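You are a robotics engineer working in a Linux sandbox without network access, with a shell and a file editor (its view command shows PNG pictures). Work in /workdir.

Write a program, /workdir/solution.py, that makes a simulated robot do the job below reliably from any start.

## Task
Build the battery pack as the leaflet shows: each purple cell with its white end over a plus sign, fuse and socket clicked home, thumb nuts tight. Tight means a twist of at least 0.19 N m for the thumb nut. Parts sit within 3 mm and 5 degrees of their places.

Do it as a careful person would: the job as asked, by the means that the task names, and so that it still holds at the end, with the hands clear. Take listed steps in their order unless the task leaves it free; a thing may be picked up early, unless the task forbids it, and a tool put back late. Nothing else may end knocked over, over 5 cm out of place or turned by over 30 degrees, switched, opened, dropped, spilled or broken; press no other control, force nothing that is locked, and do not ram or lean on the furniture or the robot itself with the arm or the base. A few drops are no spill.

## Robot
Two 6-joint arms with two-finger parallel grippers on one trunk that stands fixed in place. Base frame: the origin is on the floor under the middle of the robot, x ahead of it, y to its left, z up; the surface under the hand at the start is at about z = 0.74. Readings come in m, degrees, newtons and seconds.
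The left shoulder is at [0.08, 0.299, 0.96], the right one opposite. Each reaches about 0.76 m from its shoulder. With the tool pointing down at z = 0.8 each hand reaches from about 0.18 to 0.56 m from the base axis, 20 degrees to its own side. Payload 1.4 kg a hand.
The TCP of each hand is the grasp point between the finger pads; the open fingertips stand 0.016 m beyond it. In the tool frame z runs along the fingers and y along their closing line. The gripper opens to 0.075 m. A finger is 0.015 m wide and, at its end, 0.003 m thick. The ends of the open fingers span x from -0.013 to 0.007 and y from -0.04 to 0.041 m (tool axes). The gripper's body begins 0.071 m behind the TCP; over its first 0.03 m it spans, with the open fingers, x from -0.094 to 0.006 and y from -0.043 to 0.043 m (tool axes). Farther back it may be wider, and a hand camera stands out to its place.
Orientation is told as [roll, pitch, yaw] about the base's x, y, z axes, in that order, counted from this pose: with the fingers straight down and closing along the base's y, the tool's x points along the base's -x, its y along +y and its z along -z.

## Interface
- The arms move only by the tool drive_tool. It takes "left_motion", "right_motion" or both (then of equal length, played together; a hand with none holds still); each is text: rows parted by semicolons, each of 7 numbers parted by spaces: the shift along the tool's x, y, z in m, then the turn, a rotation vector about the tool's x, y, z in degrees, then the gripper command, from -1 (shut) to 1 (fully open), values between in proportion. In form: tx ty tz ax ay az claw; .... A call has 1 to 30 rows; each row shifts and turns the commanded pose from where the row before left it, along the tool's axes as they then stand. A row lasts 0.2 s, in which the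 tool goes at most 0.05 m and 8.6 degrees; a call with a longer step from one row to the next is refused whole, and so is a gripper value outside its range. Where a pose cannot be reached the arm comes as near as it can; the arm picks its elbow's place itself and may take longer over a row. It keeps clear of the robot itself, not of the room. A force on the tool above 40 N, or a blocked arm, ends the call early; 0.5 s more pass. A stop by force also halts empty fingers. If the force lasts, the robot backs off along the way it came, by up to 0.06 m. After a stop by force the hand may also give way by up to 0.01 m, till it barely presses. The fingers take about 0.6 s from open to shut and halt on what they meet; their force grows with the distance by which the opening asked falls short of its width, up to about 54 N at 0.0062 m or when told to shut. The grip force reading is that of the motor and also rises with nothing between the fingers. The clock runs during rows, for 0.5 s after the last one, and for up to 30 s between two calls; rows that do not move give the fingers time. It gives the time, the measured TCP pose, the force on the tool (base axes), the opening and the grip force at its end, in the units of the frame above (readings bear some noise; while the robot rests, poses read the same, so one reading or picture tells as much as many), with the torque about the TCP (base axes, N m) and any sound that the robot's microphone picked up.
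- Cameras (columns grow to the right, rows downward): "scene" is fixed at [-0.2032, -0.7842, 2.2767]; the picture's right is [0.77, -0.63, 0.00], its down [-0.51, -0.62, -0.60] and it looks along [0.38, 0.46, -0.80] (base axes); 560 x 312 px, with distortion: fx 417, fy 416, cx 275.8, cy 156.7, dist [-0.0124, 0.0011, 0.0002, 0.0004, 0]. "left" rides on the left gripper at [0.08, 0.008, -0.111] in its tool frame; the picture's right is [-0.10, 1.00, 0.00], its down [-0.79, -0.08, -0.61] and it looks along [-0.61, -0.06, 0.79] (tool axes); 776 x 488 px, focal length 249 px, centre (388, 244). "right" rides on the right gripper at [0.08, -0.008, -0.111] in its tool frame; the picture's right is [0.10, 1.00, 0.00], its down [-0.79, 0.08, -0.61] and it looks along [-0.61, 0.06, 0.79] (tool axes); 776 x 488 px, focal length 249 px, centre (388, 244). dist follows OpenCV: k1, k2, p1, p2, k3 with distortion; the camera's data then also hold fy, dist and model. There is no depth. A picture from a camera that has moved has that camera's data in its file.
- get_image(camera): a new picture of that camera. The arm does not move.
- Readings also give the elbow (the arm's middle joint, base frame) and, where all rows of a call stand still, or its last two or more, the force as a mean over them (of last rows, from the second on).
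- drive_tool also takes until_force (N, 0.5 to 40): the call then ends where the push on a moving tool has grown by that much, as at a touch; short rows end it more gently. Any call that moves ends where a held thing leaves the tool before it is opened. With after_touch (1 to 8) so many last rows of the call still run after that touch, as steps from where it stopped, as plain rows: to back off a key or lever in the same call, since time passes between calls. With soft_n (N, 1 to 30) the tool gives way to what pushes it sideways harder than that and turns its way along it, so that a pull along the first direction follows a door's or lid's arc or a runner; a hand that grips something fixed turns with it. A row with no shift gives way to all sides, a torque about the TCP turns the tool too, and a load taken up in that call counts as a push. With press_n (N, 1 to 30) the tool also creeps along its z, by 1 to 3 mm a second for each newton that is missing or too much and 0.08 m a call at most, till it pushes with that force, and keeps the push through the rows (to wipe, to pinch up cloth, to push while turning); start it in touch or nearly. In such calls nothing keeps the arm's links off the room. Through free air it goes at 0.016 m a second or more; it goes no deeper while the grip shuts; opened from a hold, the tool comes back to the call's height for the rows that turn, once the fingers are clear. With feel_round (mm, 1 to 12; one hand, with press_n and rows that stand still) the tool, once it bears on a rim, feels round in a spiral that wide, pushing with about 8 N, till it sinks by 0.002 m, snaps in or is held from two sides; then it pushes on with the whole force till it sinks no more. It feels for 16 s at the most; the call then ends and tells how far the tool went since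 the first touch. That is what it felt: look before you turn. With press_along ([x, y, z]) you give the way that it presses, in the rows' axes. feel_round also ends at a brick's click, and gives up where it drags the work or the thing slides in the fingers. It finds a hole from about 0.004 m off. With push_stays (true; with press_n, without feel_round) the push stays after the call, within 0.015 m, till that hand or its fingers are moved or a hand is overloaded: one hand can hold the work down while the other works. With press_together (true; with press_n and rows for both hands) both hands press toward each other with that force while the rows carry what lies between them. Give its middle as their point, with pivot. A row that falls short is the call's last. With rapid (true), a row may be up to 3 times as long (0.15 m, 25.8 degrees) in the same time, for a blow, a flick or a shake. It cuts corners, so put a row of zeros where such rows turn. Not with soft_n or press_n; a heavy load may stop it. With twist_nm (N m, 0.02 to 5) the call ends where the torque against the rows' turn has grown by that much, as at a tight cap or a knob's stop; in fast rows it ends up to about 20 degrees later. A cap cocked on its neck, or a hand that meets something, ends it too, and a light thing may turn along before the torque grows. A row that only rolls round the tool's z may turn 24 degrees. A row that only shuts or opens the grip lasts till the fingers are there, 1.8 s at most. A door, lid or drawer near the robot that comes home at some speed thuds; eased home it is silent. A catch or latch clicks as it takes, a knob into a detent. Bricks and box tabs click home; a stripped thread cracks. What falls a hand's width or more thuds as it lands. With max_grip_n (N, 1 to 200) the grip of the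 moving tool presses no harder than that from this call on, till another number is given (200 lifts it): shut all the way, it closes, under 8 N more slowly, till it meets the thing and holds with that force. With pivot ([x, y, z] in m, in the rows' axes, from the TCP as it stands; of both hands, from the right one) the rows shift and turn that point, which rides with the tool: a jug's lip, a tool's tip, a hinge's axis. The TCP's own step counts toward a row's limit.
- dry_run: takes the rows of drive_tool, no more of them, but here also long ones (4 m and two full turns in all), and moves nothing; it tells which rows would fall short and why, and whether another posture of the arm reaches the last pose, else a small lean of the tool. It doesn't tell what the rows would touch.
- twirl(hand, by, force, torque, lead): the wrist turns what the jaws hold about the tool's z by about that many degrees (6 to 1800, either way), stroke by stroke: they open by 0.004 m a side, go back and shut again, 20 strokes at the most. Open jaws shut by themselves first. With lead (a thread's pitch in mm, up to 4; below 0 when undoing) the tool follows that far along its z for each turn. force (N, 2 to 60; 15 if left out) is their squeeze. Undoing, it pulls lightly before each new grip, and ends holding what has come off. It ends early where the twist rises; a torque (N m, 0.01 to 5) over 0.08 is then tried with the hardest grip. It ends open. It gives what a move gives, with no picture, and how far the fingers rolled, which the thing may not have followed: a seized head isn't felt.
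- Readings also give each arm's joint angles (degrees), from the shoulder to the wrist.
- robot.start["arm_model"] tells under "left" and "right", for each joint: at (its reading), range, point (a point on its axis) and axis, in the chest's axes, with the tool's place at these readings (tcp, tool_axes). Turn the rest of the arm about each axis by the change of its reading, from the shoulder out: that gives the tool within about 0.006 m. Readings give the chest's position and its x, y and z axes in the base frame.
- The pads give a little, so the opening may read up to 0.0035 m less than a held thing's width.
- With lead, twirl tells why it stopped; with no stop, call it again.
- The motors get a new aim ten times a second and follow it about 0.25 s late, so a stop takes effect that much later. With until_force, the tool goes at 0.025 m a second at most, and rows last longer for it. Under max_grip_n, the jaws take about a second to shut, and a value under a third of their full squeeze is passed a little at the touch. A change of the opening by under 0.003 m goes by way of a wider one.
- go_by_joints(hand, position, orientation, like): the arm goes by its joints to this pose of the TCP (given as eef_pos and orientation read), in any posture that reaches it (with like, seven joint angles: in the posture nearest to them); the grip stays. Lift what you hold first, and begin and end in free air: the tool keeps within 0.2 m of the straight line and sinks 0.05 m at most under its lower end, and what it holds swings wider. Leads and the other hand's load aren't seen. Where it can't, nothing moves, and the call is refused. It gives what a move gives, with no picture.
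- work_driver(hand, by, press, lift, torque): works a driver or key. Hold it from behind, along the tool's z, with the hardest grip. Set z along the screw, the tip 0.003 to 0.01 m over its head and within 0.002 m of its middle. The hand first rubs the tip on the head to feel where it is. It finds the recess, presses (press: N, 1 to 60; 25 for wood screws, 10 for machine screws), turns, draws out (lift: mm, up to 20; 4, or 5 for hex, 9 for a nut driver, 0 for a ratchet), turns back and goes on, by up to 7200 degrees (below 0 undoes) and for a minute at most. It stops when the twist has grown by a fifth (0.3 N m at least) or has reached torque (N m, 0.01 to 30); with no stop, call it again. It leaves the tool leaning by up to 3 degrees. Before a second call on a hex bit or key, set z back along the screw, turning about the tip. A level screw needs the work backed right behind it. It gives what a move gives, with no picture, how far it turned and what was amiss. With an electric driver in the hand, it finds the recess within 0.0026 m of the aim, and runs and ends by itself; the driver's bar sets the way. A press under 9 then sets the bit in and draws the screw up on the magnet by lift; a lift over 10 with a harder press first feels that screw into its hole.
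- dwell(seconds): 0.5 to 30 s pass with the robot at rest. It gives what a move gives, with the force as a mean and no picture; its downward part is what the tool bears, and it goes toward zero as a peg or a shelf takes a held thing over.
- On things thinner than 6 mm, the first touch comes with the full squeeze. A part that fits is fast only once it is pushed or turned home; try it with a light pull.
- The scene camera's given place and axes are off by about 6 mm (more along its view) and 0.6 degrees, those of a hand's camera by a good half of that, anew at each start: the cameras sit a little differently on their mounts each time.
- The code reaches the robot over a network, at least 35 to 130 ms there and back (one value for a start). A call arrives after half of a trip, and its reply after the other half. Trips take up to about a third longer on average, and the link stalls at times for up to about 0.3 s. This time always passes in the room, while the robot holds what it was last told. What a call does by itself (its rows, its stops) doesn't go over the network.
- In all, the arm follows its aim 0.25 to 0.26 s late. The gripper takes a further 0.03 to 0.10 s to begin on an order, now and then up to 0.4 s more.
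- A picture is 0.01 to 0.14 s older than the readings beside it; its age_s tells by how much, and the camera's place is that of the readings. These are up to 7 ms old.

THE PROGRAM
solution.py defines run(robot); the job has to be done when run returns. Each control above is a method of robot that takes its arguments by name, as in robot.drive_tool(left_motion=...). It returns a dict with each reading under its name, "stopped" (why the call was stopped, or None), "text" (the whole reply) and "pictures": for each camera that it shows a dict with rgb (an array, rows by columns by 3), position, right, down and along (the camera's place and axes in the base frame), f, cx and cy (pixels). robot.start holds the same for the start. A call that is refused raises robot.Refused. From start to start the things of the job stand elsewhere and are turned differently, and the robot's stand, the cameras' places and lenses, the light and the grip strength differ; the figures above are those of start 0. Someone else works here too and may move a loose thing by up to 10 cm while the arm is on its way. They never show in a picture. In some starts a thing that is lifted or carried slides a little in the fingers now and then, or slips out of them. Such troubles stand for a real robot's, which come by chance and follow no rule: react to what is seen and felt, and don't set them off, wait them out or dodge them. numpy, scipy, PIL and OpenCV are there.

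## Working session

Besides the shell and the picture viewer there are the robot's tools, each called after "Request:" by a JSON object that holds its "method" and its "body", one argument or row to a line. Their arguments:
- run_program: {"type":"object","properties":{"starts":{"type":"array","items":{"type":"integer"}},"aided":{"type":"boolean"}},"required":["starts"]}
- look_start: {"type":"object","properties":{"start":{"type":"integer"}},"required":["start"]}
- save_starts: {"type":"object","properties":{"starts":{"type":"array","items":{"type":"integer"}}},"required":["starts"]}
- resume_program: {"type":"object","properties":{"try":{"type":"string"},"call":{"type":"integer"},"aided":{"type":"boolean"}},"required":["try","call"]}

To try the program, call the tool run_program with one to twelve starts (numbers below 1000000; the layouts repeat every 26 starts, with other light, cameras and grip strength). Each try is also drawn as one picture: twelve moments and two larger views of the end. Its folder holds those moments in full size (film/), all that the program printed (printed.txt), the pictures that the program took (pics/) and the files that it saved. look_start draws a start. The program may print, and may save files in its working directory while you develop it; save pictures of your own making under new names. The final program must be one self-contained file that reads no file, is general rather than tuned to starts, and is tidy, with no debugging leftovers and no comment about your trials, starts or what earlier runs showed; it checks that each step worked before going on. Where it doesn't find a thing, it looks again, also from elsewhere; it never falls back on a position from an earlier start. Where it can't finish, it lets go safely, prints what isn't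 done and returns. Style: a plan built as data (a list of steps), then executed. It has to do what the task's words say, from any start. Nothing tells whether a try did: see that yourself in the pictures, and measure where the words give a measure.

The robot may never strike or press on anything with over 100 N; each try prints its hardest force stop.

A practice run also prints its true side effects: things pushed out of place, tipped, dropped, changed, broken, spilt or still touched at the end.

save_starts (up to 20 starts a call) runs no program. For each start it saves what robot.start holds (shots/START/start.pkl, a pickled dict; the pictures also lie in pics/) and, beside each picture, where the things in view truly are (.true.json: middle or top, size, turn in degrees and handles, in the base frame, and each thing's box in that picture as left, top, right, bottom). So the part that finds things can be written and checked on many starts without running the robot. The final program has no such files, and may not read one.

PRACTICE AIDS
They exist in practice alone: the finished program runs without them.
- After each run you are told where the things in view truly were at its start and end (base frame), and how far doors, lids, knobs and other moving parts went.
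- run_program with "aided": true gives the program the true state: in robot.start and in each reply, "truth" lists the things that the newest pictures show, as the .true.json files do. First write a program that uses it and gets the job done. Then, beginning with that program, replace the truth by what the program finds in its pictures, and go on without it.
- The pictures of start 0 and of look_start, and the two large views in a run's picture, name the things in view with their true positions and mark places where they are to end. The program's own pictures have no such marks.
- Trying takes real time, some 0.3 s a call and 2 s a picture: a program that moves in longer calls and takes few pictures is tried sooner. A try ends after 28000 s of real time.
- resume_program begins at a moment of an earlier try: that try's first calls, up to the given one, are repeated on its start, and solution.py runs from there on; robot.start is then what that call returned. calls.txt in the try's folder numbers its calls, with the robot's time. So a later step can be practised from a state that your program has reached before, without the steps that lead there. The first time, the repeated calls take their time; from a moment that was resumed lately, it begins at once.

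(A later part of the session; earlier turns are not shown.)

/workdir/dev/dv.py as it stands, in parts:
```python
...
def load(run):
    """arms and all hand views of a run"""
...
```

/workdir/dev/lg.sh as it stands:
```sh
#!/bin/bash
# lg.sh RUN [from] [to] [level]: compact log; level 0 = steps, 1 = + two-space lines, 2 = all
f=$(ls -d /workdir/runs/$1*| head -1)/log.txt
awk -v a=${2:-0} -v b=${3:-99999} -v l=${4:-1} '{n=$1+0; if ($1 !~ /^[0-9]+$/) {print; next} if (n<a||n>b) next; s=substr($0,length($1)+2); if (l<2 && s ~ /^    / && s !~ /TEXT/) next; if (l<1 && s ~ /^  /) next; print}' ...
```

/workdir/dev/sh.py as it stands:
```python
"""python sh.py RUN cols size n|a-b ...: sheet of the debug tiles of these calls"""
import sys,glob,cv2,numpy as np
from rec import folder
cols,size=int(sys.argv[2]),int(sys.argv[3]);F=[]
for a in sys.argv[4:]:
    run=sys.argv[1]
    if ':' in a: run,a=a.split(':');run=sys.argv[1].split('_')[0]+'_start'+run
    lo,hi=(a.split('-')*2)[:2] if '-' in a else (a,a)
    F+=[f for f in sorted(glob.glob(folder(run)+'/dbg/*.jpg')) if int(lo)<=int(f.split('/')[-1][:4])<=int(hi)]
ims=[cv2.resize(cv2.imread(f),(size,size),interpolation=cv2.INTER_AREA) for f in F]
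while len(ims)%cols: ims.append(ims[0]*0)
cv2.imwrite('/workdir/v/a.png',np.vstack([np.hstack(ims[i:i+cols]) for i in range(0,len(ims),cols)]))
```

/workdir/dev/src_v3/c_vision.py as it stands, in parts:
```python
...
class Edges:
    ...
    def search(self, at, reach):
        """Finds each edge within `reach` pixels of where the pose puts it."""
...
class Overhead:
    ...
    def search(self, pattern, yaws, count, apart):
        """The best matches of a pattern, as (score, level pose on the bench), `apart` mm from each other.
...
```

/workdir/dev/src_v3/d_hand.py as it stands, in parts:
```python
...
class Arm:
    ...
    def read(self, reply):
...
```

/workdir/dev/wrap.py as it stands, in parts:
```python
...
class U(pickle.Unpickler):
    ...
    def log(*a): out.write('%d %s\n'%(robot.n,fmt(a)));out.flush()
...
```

```bash
cd /workdir/dev; python sh.py 033_start17 4 320 560-572 694 && W=170 ./lg.sh 033_start17 553 580 2; python - <<'EOF'
import pickle,glob,json,numpy as np
for s in range(26):
    f=glob.glob('/workdir/shots/%d/pics/*scene*.true.json'%s)
    T={}
    for g in glob.glob('/workdir/shots/%d/pics/*.true.json'%s):
        d=json.load(open(g));d=d if isinstance(d,list) else d.get('things',d)
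        for t in d: T[(t['name'],tuple(t['centre']))]=t
    out=[]
    for (n,c),t in T.items():
        z=round(c[2]*1000-740);k=n.split()[-1]
        usual={'cell':(9,13),'plate':(21,),'board':(10,),'bar':(7,),'lid':(19,),'fuse':(22,),'socket':(22,16),'nut':(7,8,14,13)}[k]
        if z not in usual or t.get('tilt',0) not in (0,180,90): out.append('%s z%d t%s'%(k,z,t.get('tilt')))
    print(s,', '.join(out))
EOF
```

```text
553 housing 0.68 652 1 err [0.8 -0.6 1 -0.1 -0.1 -0.2]
553 seat 0.74 0.68 miss 0.71 1.62 [-0.1 0.4 -1.6 0 0 -0.5]
553 truth (([517., 46., 19]), -90.0, 36) seat [520.9 55.9 18.8]
553 ===== bar t 974 cpu 202
560 match bar 0.58 -> [0.7] [4 -5.9 0.9 -0.1 0.8 0.1]
560 plan first 0.00 last 0.24 direct 1.26
560 move bar [361 -229 8] left w 20 open 34.00 skew 0.00 cost 0.65 joints [-57 72 30 53 13 21] direct
564 hover 0.74 0.71 161 [-5.4 -0.9 1.2 0 0.1 -0.5]
566 settle 0.48 0.91
567 down [0.2 0.2 0.2 -0.3 0 0.1] [-1.3 1.3 1.1]
568 gap 18.90 of 20
569 ways [0.20000000298023224] 0
572 housing 0.48 217 1 err [-0.8 -1.7 -0.3 -0.3 0.1 -0.2]
572 held [0.48, 0.48, 0.51] 0 99 [0.4 0.4 0.5 -0.2 -0.6 -0.6] [0.7 0.4 0.2 -0.2 -0.5 -0.5] gap 18.80
572 line-up 5.70 2.28 release [0 0 0 0 0 0] 28.00
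574 settle 1.29 1.08
575 housing 0.49 206 1 err [-1.3 -2.9 -0.3 -0.2 0 -0.2]
575 held [0.47, 0.47, 0.45, 0.39, 0.56, 0.45, 0.12] 0 99 [0.3 0.1 -0.3 0 -0.5 -0.1] [0.3 0 -0.2 0 -0.4 -0.1] gap 18.70
575 line-up 0.69 0.96 release [0 0 0 0 0 0] 28.00
576 down 9.97 [-0.7 0.1 0.8 0 -0.2 0.2] [0.6 0.5 1.9]
577 down 0.00 [0.9 -4.7 4.8 -1.6 -0.5 -0.1] [-1 2.9 5.5]
580 wiggle 0.01 [-3.4 1.8 1.3]
 File "/workdir/dev/src/l_job.py", line 169, in persist
 action()
 ~~~~~~^^
 File "/workdir/dev/src/l_job.py", line 208, in action
 self.insert(seat)
 ~~~~~~~~~~~^^^^^^
 File "/workdir/dev/src/k_handle.py", line 453, in insert
 raise Trouble("the %s does not go in" % seat.name)
d_hand.Trouble: the socket does not go in

During handling of the above exception, another exception occurred:

Traceback (most recent call last):
 File "/workdir/dev/src/l_job.py", line 155, in recover
 self.put_away()
 ~~~~~~~~~~~~~^^
 File "/workdir/dev/src/k_handle.py", line 326, in put_away
 load.check()
 ~~~~~~~~~~^^
 File "/workdir/dev/src/k_handle.py", line 56, in check
 raise Trouble("the %s is not in the fingers" % self.thing.kind.name)
d_hand.Trouble: the socket is not in the fingers

0 cell z9 t101, board z21 t20, fuse z4 t90
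1 fuse z12 t97, nut z8 t4
2 cell z14 t9, board z13 t7, fuse z10 t90
3 cell z13 t7, cell z13 t7, board z24 t0, fuse z10 t90
4 cell z16 t0, fuse z4 t90
5 cell z13 t9, fuse z10 t90, nut z8 t4
6 cell z13 t9, board z22 t21, fuse z10 t90
7 cell z13 t1, fuse z10 t90, nut z8 t4
8 cell z13 t10, fuse z10 t90, nut z11 t44
9 cell z13 t8, board z19 t32, fuse z10 t90
10 cell z14 t9, cell z13 t9, board z18 t15, fuse z4 t90
11 board z13 t10, fuse z10 t90
12 fuse z10 t90
13 board z14 t7, nut z8 t4
14 cell z9 t39, board z18 t13, fuse z4 t90, nut z14 t7
15 cell z9 t158, cell z13 t9, cell z14 t10, board z14 t13, fuse z21 t5
16 cell z9 t76, fuse z10 t90
17 board z24 t0
18 fuse z10 t90
19 cell z9 t135, board z20 t17, fuse z10 t90, socket z8 t90
20 cell z12 t6, fuse z4 t90, nut z10 t41
21 cell z16 t0, cell z15 t14, board z13 t6
22 cell z16 t0, cell z13 t10, board z18 t13, fuse z10 t90
23 cell z13 t19, board z16 t0
24 cell z9 t67, board z13 t6, fuse z12 t97
25 cell z13 t8, cell z12 t86, board z20 t18, fuse z4 t90, socket z8 t90
```

View /workdir/v/a.png

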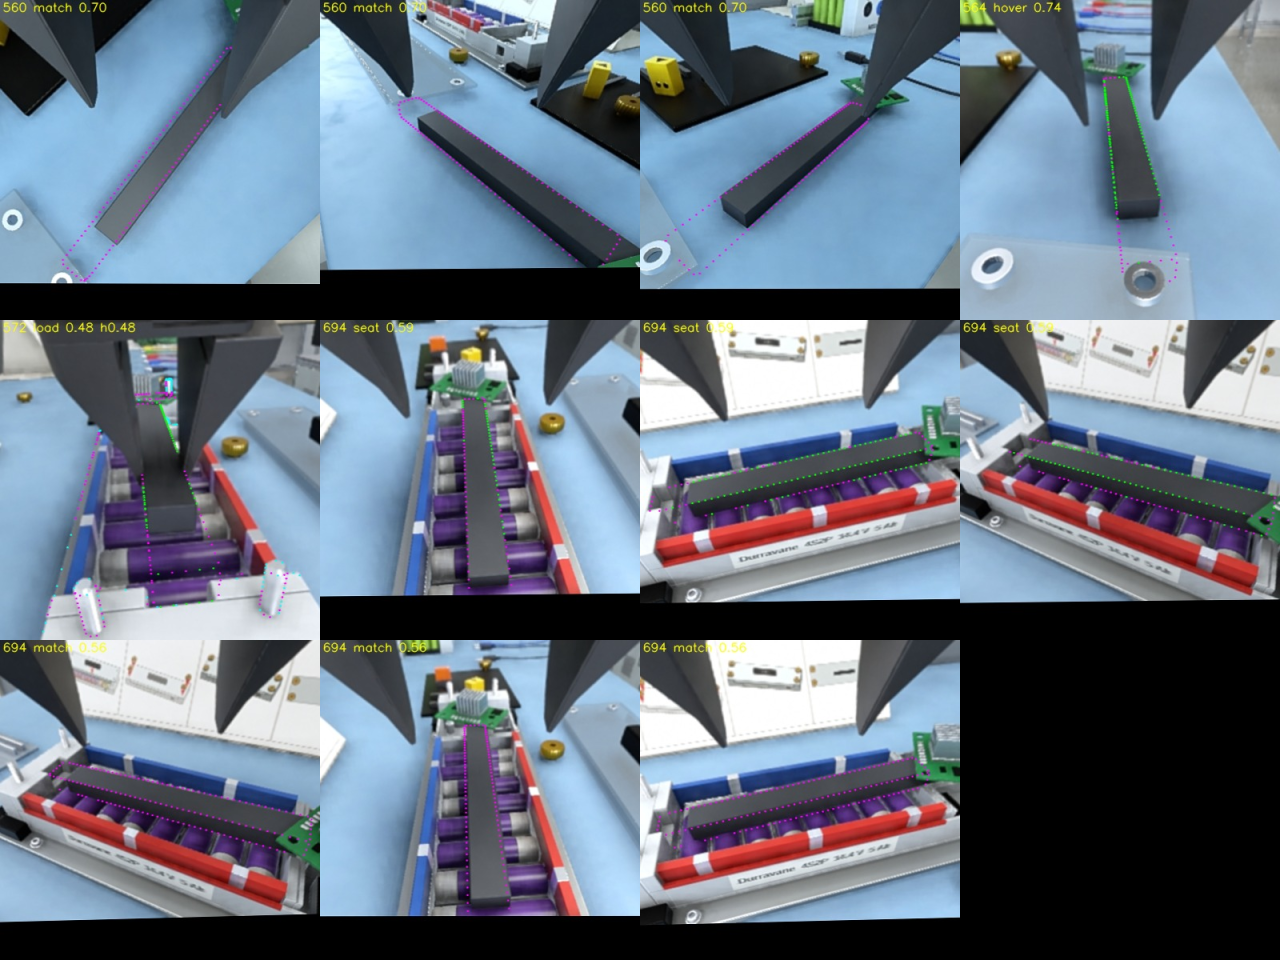

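```bash
cd /workdir/dev; python - <<'EOF'
import rec,glob,numpy as np,re
L=rec.log('033_start18')
for n in range(869,875):
    name,kw,r=L[n];m=kw.get('right_motion','');print(n,name,m[:150],'...',len(m.split(';')),{k:v for k,v in kw.items() if 'motion' not in k},r.get('right_joint angles'),r.get('right_eef_pos'),r.get('right_orientation'))
print(open('/workdir/runs/033_start18/calls.txt').read().split('\n')[872:878])
for d in sorted(glob.glob('/workdir/runs/03[0-3]*')):
    part=None
    try: lines=open(d+'/log.txt').read().split('\n')
    except: continue
    for l in lines:
        if '=====' in l: part=l.split('=====')[1].split(' t ')[0].strip();first=l.split()[0]
        if 'TEXT' in l and 'left the tool' in l: print(d[-11:],part,l.split()[0],re.search(r'row \d+',l).group(0))
        if 'TROUBLE' in l and 'not in the fingers' in l: print('    ',d[-11:],part,l[:60])
EOF
cat wrap.py | sed -n 1,18p; grep -n "class Recorder" -A28 *.py | cut -c1-170 | head -50
```

```text
869 drive_tool -0.014006 -0.003106 0.009326 -0.144924 -4.505806 0.712046 -1.000000; 0.001532 0.000334 -0.005441 -0.081065 0.012651 0.334569 -1.000000; 0.001989 0.000 ... 5 {} [41.4, 62.1, 0.0, 56.5, 71.4, 114.4, -64.3] [0.4607, -0.0861, 0.8163] [-1.3, 26.3, 107.6]
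870 drive_tool -0.001065 -0.000222 0.002799 0.057974 -0.028262 0.019906 -1.000000; -0.001604 -0.000123 0.004485 0.059319 -0.027957 0.020283 -1.000000; -0.002011 0.00 ... 6 {} [42.0, 63.2, 0.0, 57.0, 71.3, 116.9, -63.8] [0.4593, -0.0892, 0.8107] [-1.1, 29.1, 108.2]
871 get_image  ... 1 {'camera': 'right'} None None None
872 drive_tool -0.015847 -0.004820 0.009254 0.780541 -4.848150 -0.246038 -1.000000; -0.000456 0.000178 0.001925 -0.008332 -0.009112 -0.000506 -1.000000; -0.000725 0. ... 10 {'until_force': 22.0} [42.2, 62.4, 0.0, 57.9, 70.9, 118.1, -63.8] [0.4603, -0.09, 0.816] [-2.0, 30.0, 108.2]
873 drive_tool 0.000000 0.000000 -0.000000 -0.000000 0.000000 -0.000000 -0.120000 ... 1 {} [42.1, 62.8, 0.0, 57.8, 72.2, 118.2, -63.5] [0.4566, -0.0941, 0.8149] [-0.5, 30.8, 108.7]
874 go_by_joints  ... 1 {'hand': 'right', 'orientation': [-0.5000000002891895, 30.799999999765724, 108.69999999962236], 'position': [0.4566000000004399, -0.09410000000014763, 0.8149000000000478]} [42.2, 62.7, 0.0, 57.8, 72.5, 118.4, -63.5] [0.4562, -0.0947, 0.8165] [-0.4, 31.1, 108.8]
['873 1808.1 s drive_tool', '874 1809.7 s go_by_joints', '875 1811.5 s go_by_joints', '876 1813.0 s go_by_joints', '877 1814.0 s go_by_joints', '878 1815.1 s go_by_joints']
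031_start12 blue plate 108 row 8
     031_start12 blue plate 137 TROUBLE the blue plate is not in the fingers
033_start13 red plate 147 row 1
033_start17 cell 6 439 row 13
033_start17 bar 642 row 8
     033_start17 bar 642 TROUBLE the bar is not in the fingers
033_start18 lid 608 row 27
"""dev wrapper: recording, checkpoints, overlays"""
import os;os.environ.setdefault('OMP_NUM_THREADS','1');os.environ.setdefault('OPENBLAS_NUM_THREADS','1')
import sys; sys.path[:0]=['/workdir/dev/src','/workdir/dev']
import pickle,time,glob,json,io
import numpy as np,cv2
cv2.setNumThreads(1)
import a_geom,e_parts,c_vision
from a_geom import *
from rec import Recorder,folder
np.set_printoptions(suppress=True,precision=1,linewidth=200,legacy='1.25')
KINDS={k.name:k for k in vars(e_parts).values() if isinstance(k,e_parts.Kind)}
class P(pickle.Pickler):
    def persistent_id(s,o):
        if isinstance(o,e_parts.Kind): return o.name
        if type(o).__name__ in('Recorder','Replay'): return 'robot'
        if isinstance(o,c_vision.View): return 'none'
class U(pickle.Unpickler):
    def persistent_load(s,i): return s.robot if i=='robot' else None if i=='none' else KINDS[i]
rec.py:2:class Recorder:
rec.py-3-    """logs calls and replies (pictures by number) so that a run can be replayed offline"""
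rec.py-4-    def __init__(s,robot,n0=0):
rec.py-5-        s._r=robot;s.start=robot.start;s.Refused=robot.Refused;s.f=open('rec.pkl','wb');s.n=n0;s._dump('start',{},robot.start);s.truth=robot.start.get('truth')
rec.py-6-    def _dump(s,name,kw,r):
rec.py-7-        r=dict(r)
rec.py-8-        if r.get('pictures'): r['pictures']={k:{**p,'rgb':s.n if name!='start' else cv2.imencode('.png',p['rgb'])[1]} for k,p in r['pictures'].items()}
rec.py-9-        pickle.dump((name,kw,r),s.f);s.f.flush()
rec.py-10-    def __getattr__(s,name):
rec.py-11-        def call(**kw):
rec.py-12-            r=getattr(s._r,name)(**kw);s.n+=1;s._dump(name,kw,r);s.last=r
rec.py-13-            if r.get('truth'): s.truth=r['truth']
rec.py-14-            return r
rec.py-15-        return call
rec.py-16-def folder(run): return sorted(glob.glob('/workdir/runs/%s*'%run))[0] if not os.path.isdir(run) else run
rec.py-17-def log(run):
rec.py-18-    L=[];f=open(folder(run)+'/rec.pkl','rb')
rec.py-19-    try:
rec.py-20-        while 1: L.append(pickle.load(f))
rec.py-21-    except (EOFError,pickle.UnpicklingError): pass
rec.py-22-    F=sorted(glob.glob(folder(run)+'/pics/*.png'),key=lambda f:int(os.path.basename(f).split('_')[0]));G=[l for l in L if l[0]=='get_image']
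rec.py-23-    F=[f for f in F if not os.path.basename(f).startswith('000_')];F=F[len(F)-len(G):] if len(F)>len(G) else F
rec.py-24-    for l,f in zip(G,F): l[2]['pictures'][l[1]['camera']]['rgb']=f
rec.py-25-    for k,p in L[0][2].get('pictures',{}).items():
rec.py-26-        if isinstance(p['rgb'],int): p['rgb']=folder(run)+'/pics/000_%s.png'%k
rec.py-27-    return L
rec.py-28-def fill(run,r):
rec.py-29-    r=dict(r)
rec.py-30-    if r.get('pictures'): r['pictures']={k:{**p,'rgb':np.ascontiguousarray(cv2.imread(p['rgb'])[...,::-1]) if isinstance(p['rgb'],str) else cv2.imdecode(p['rgb'
```

```bash
cd /workdir/dev; ls; wc -l src/*; cat src/d_hand.py
```

```text
__pycache__
b1.py
b2.py
b3.py
ba.py
build.py
c0.py
c2.py
cl.py
d1.py
d2.py
d5.py
dv.py
e1.py
e2.py
ed.py
fe.py
ffit.py
fit1.py
fit2.py
fixba.py
ftri.py
gr.py
gv.py
h.pkl
h2.pkl
h2.py
hfit.py
ins.py
j1.py
j2.py
j3.py
jd.pkl
kin.py
lg.sh
lib0.py
look.py
m.py
main.py
me.py
me2.py
mo.py
mont.py
ortho.py
p1.py
p2.py
p3.py
pm.py
q.py
q1.py
q2.py
q3.py
q4.py
q5.py
q6.py
q7.py
q8.py
q9.py
rec.py
resume.json
rp.py
rs.py
s1.py
s2.py
sh.py
src
src_v1
src_v2
src_v3
stub.sh
sw.pkl
sweep.py
t1.py
t2.py
t3.py
t4.py
t5.py
t6.py
tf.py
tomo.py
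tr.py
tt.py
v5.pkl
wrap.py
x1.py
x2.py
x3.py
x4.py
y1.py
y2.py
y3.py
y4.py
y5.py
y6.py
z1.py
z2.py
z3.py
z4.py
z5.py
z6.py
z7.py
      0 src/__pycache__
    219 src/a_geom.py
     86 src/b_arm.py
    360 src/c_vision.py
    204 src/d_hand.py
    191 src/e_parts.py
    146 src/f_calib.py
    190 src/g_scene.py
    136 src/h_find.py
    142 src/i_survey.py
    376 src/j_plan.py
    559 src/k_handle.py
    238 src/l_job.py
   2847 total
from b_arm import *  # dev
from c_vision import *  # dev

# ---------------------------------------------------------------- the hand

# Friction leaves each joint so many degrees behind its aim.
DEAD_BANDS = np.array([0.05, 0.3, 0.1, 0.5, 0.45, 0.5])
FULL_GAP = 75.0
TIP = 16.0
# Sections of a finger: tool z, front x, outer and inner face counted from half the gap.
FINGER_SECTIONS = ((TIP, -5.4, 2.74, 0.13), (2, -18, 5.24, 0.13), (-11, -29.8, 7.63, 0.96),
                   (-40, -56.4, 19.84, 2.88), (-54, -72, 28, 3.0))
FINGER_BACK = 5.65
FINGER_CORNERS = 16
HAND_HULL = np.vstack([grid((-95, 8), (-43, 43), (-58, -80, -100)), grid((-78, 7), (-48, 48), -60),
                       grid(95, (-20, 20), (-104, -132))])


class Trouble(Exception):
    """A step went wrong."""


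class Blocked(Trouble):
    """An arm has no free way."""


class Stuck(Exception):
    """Trying again won't help."""


def hand_shape(gap):
    solids = [box((-94, 3), (-42, 42), (-66, -85), "hand", 0),
              box((-80, -7), (-39, 39), (-85, -104), "hand", 0),
              rod(2, (-43, 0), 31, (-100, -210), "hand", 0)]
    for side in (1, -1):
        for k in range(4):
            corners = [(x, side * (gap / 2 + y), z) for z, front, outer, inner in FINGER_SECTIONS[k:k + 2]
                       for x, y in ((front, inner), (FINGER_BACK, inner), (FINGER_BACK, outer), (front, inner + 1.5))]
            edges = [(0, 4), (2, 6)] * (k < 3) + [(0, 1), (1, 2), (2, 3), (3, 0)] * (k == 0)
            solids.append(hull(corners, "hand", edges, 1.5))
        solids.append(box((-80, 7), (0, side * (gap / 2 + 29)), (-54, -72), "hand", 0))
    return Shape(solids)


@functools.lru_cache(maxsize=64)
def hand_points(gap):
    """Points on the hand and its camera, the fingers' corners last; a fourth column has the room that each needs."""
    points = [grid(np.linspace(-95, 8, 6), np.linspace(-43, 43, 5), (-58, -100)),
              grid((-78, -35, 7), (-gap / 2 - 29, gap / 2 + 29), (-54, -72)),
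              grid((70, 95), (-20, 0, 20), (-104, -132)), grid((20, 45), (-15, 15), -116),
              grid((-75, -43, -11), (-31, 0, 31), (-140, -190))]
    corners = []
    for side in (1, -1):
        rings = [[(x, side * (gap / 2 + y), z) for x, y in (
            (front, inner), (FINGER_BACK, inner), (FINGER_BACK, outer), (front / 2, 0.8 * outer), (front, inner + 1.5))]
            for z, front, outer, inner in FINGER_SECTIONS]
        corners += [np.array(ring)[[2, 4]] for ring in rings[:4]]
        points += [rings[0], along(*rings[0][:2], 2.5)[0], along(rings[0][2], rings[0][4], 2.5)[0]]
        for step, lower, upper in zip((2.5, 4, 8, 12), rings, rings[1:]):
            points += [along(a, b, step)[0] for a, b in zip(lower, upper)]
    points = np.vstack(points + corners)
    return np.c_[points, 0.04 * np.hypot(points[:, 0], points[:, 2] - TIP)]


def reported_camera(picture):
    axes = Rotation.from_matrix(np.array([picture[k] for k in ("right", "down", "along")]).T).as_matrix()
    return pose(np.array(picture["position"]) * 1000 - BENCH_Z * Z, axes)


class Arm:
    """One arm. Its poses are true poses: the readings, corrected by the calibration.

    goal: where the joints are meant to be. aim: what the motors are told for that. drag: on which side of its
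    dead band each joint is, from -1 to 1. lag: what else keeps them off their aim. error: the move that takes
    the scene to where this arm, as it stands, sees it."""

    def __init__(self, robot, side):
        self.robot, self.side = robot, side
        self.sign = 1 if side == "left" else -1
        self.model = Kinematics(robot.start, side)
        self.offsets, self.give, self.base = np.zeros(6), USUAL_GIVE, np.eye(4)
        self.clicks = 0
        self.read(robot.start)
        self.told_mount = inv(self.model.forward(self.joints)) @ reported_camera(robot.start["pictures"][side])
        self.mount, self.balance, self.sharpness = self.told_mount, np.ones(3, np.float32), 1.0
        self.goal, self.aim, self.drag, self.lag = self.joints, self.joints, np.zeros(6), np.zeros(6)
        self.error = np.eye(4)
        self.opening, self.astray = FULL_GAP, False

    def read(self, reply):
        name = self.side + "_"
        axes = Rotation.from_euler("xyz", reply[name + "orientation"], degrees=True).as_matrix()
        told = pose(np.array(reply[name + "eef_pos"]) * 1000 - BENCH_Z * Z, axes) @ POINTING_DOWN
        self.joints = self.model.inverse(told)
        self.gap = reply[name + "finger_gap"] * 1000
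        self.force = np.array(reply[name + "wrist_force"])
        self.moment = np.array(reply[name + "moment"])
        self.stopped = reply["stopped"] or ("out of reach" if "out of reach" in reply["text"] else None)
        self.clicks += "snap" in reply["text"] or "click" in reply["text"]
        extra = [l for l in reply["text"].split("\n") if not l.startswith(("stops so far", "left_", "right_", "chest", "clock", "left joints allow", "right joints allow"))]  # dev
        if self.stopped or extra: log("    TEXT", self.stopped, "|", extra)  # dev

    def tool_at(self, joints):
        return self.base @ self.model.forward(joints + self.offsets + self.give * self.model.weight_torques(joints))

    def joints_for(self, tools):
        joints = self.model.inverse(inv(self.base) @ tools) - self.offsets
        return joints - self.give * self.model.weight_torques(joints)

    @property
    def tool(self):
        return self.tool_at(self.joints)

    @property
    def meant(self):
        return self.tool_at(self.goal)

    def send(self, aims, **options):
        """Plays one row for each joint aim. Tells whether they all ran."""
        tools = self.model.forward(np.vstack([self.aim, aims]))
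        claw = np.clip(2 * self.opening / FULL_GAP - 1, -1, 1)
        rows = [" ".join(f"{v:.6f}" for v in (*step[:3, 3] / 1000, *np.degrees(rotvec(step)), claw))
                for step in inv(tools[:-1]) @ tools[1:]]
        for first in range(0, len(rows), 30):
            motion = {self.side + "_motion": "; ".join(rows[first:first + 30])}
            try:
                self.read(self.robot.drive_tool(**motion, **options))
            except self.robot.Refused as refusal:
                self.stopped = str(refusal)
                log("REFUSED", refusal)  # dev
            if self.stopped or "press_n" in options:
                self.goal, self.aim, self.drag, self.astray = self.joints, self.joints, np.zeros(6), True
                return False
        self.aim = aims[-1]
        return True

    def play(self, goals, **options):
        """Takes the joints through one goal a row, aiming beyond each by their dead bands."""
        aims, side = [], self.drag
        for goal in goals:
            side = np.clip(side + (goal - self.goal) / 0.08, -1, 1)
            self.goal, self.drag = goal, self.drag + np.clip(side - self.drag, -0.7, 0.7)
            aims.append(goal + self.lag + DEAD_BANDS * self.drag)
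        return self.send(aims, **options)

    def get_bearings(self):
        """Rows are steps from the last aim. After a stop, this sets that aim anew; the hand must be in free air."""
        tool = self.model.forward(self.joints)
        angles = Rotation.from_matrix((tool @ POINTING_DOWN)[:3, :3]).as_euler("xyz", degrees=True)
        aim = self.joints
        with contextlib.suppress(self.robot.Refused):
            self.read(self.robot.go_by_joints(hand=self.side, orientation=angles.tolist(),
                                              position=((tool[:3, 3] + BENCH_Z * Z) / 1000).tolist()))
            self.goal, self.aim, self.drag, self.astray = aim, aim, np.zeros(6), False

    def follow(self, waypoints, pace=30.0, **options):
        """Goes through joint waypoints, at some `pace` mm a row at most, starting and ending smoothly."""
        corners = np.vstack([self.goal, waypoints])
        fine = np.vstack([np.linspace(a, b, 8, endpoint=False) for a, b in zip(corners, corners[1:])] + [corners[-1]])
        tools = self.model.forward(fine)
        steps = inv(tools[:-1]) @ tools[1:]
        turns = np.degrees(Rotation.from_matrix(steps[:, :3, :3]).magnitude())
        rows = np.maximum(np.linalg.norm(steps[:, :3, 3], axis=1) / pace, turns / min(7.5, pace / 3))
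        rows = np.r_[0, np.cumsum(rows + 1e-9)]
        count = int(np.ceil(rows[-1])) + 4
        speeds = np.minimum(1, (np.minimum(np.arange(count), np.arange(count)[::-1]) + 0.5) / 3.5)
        marks = np.cumsum(speeds) / speeds.sum() * rows[-1]
        return self.play(np.array([np.interp(marks, rows, column) for column in fine.T]).T, **options)

    def glide(self, target, pace=8.0, **options):
        """Goes straight to a tool pose."""
        start = self.meant
        tools = [nudged(start, share * difference(target, start)) for share in np.linspace(0.1, 1, 10)]
        return self.follow(self.model.clip(self.joints_for(np.array(tools))), pace, **options)

    def learn_lag(self, trust):
        """After a free move: notes how far the joints stay from their goal."""
        self.lag = self.lag + trust * (self.goal - self.joints)

    def bear_down(self, force, slide=None, **options):
        """Presses straight down, and slides meanwhile if told to; the rows' axes are those of the readings."""
        here, below = self.model.forward(self.joints_for(np.array([self.tool, shift(z=-5) @ self.tool])))
        moves = np.zeros((3, 3)) if slide is None else np.outer(np.linspace(-0.4, 1, 30).clip(0), slide)
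        joints = self.joints_for(np.array([shift(*move) @ self.tool for move in moves]))
        self.send(self.aim + joints - joints[0], press_n=force,
                  press_along=unit((inv(here) @ below)[:3, 3]).tolist(), **options)

    def grip(self, opening, **options):
        self.opening = opening
        return self.send([self.aim], **options)

    def look(self):
        picture = self.robot.get_image(camera=self.side)["pictures"][self.side]
        view = View(picture, None)
        view.arm, view.gap = self, self.gap
        view.joints = self.model.inverse(reported_camera(picture) @ inv(self.told_mount))
        self.situate(view)
        return view

    def situate(self, view):
        view.camera = self.tool_at(view.joints) @ self.mount
        view.balance = self.balance
        view.riders = [(hand_shape(view.gap), inv(self.mount))]wc: src/__pycache__: Is a directory
```

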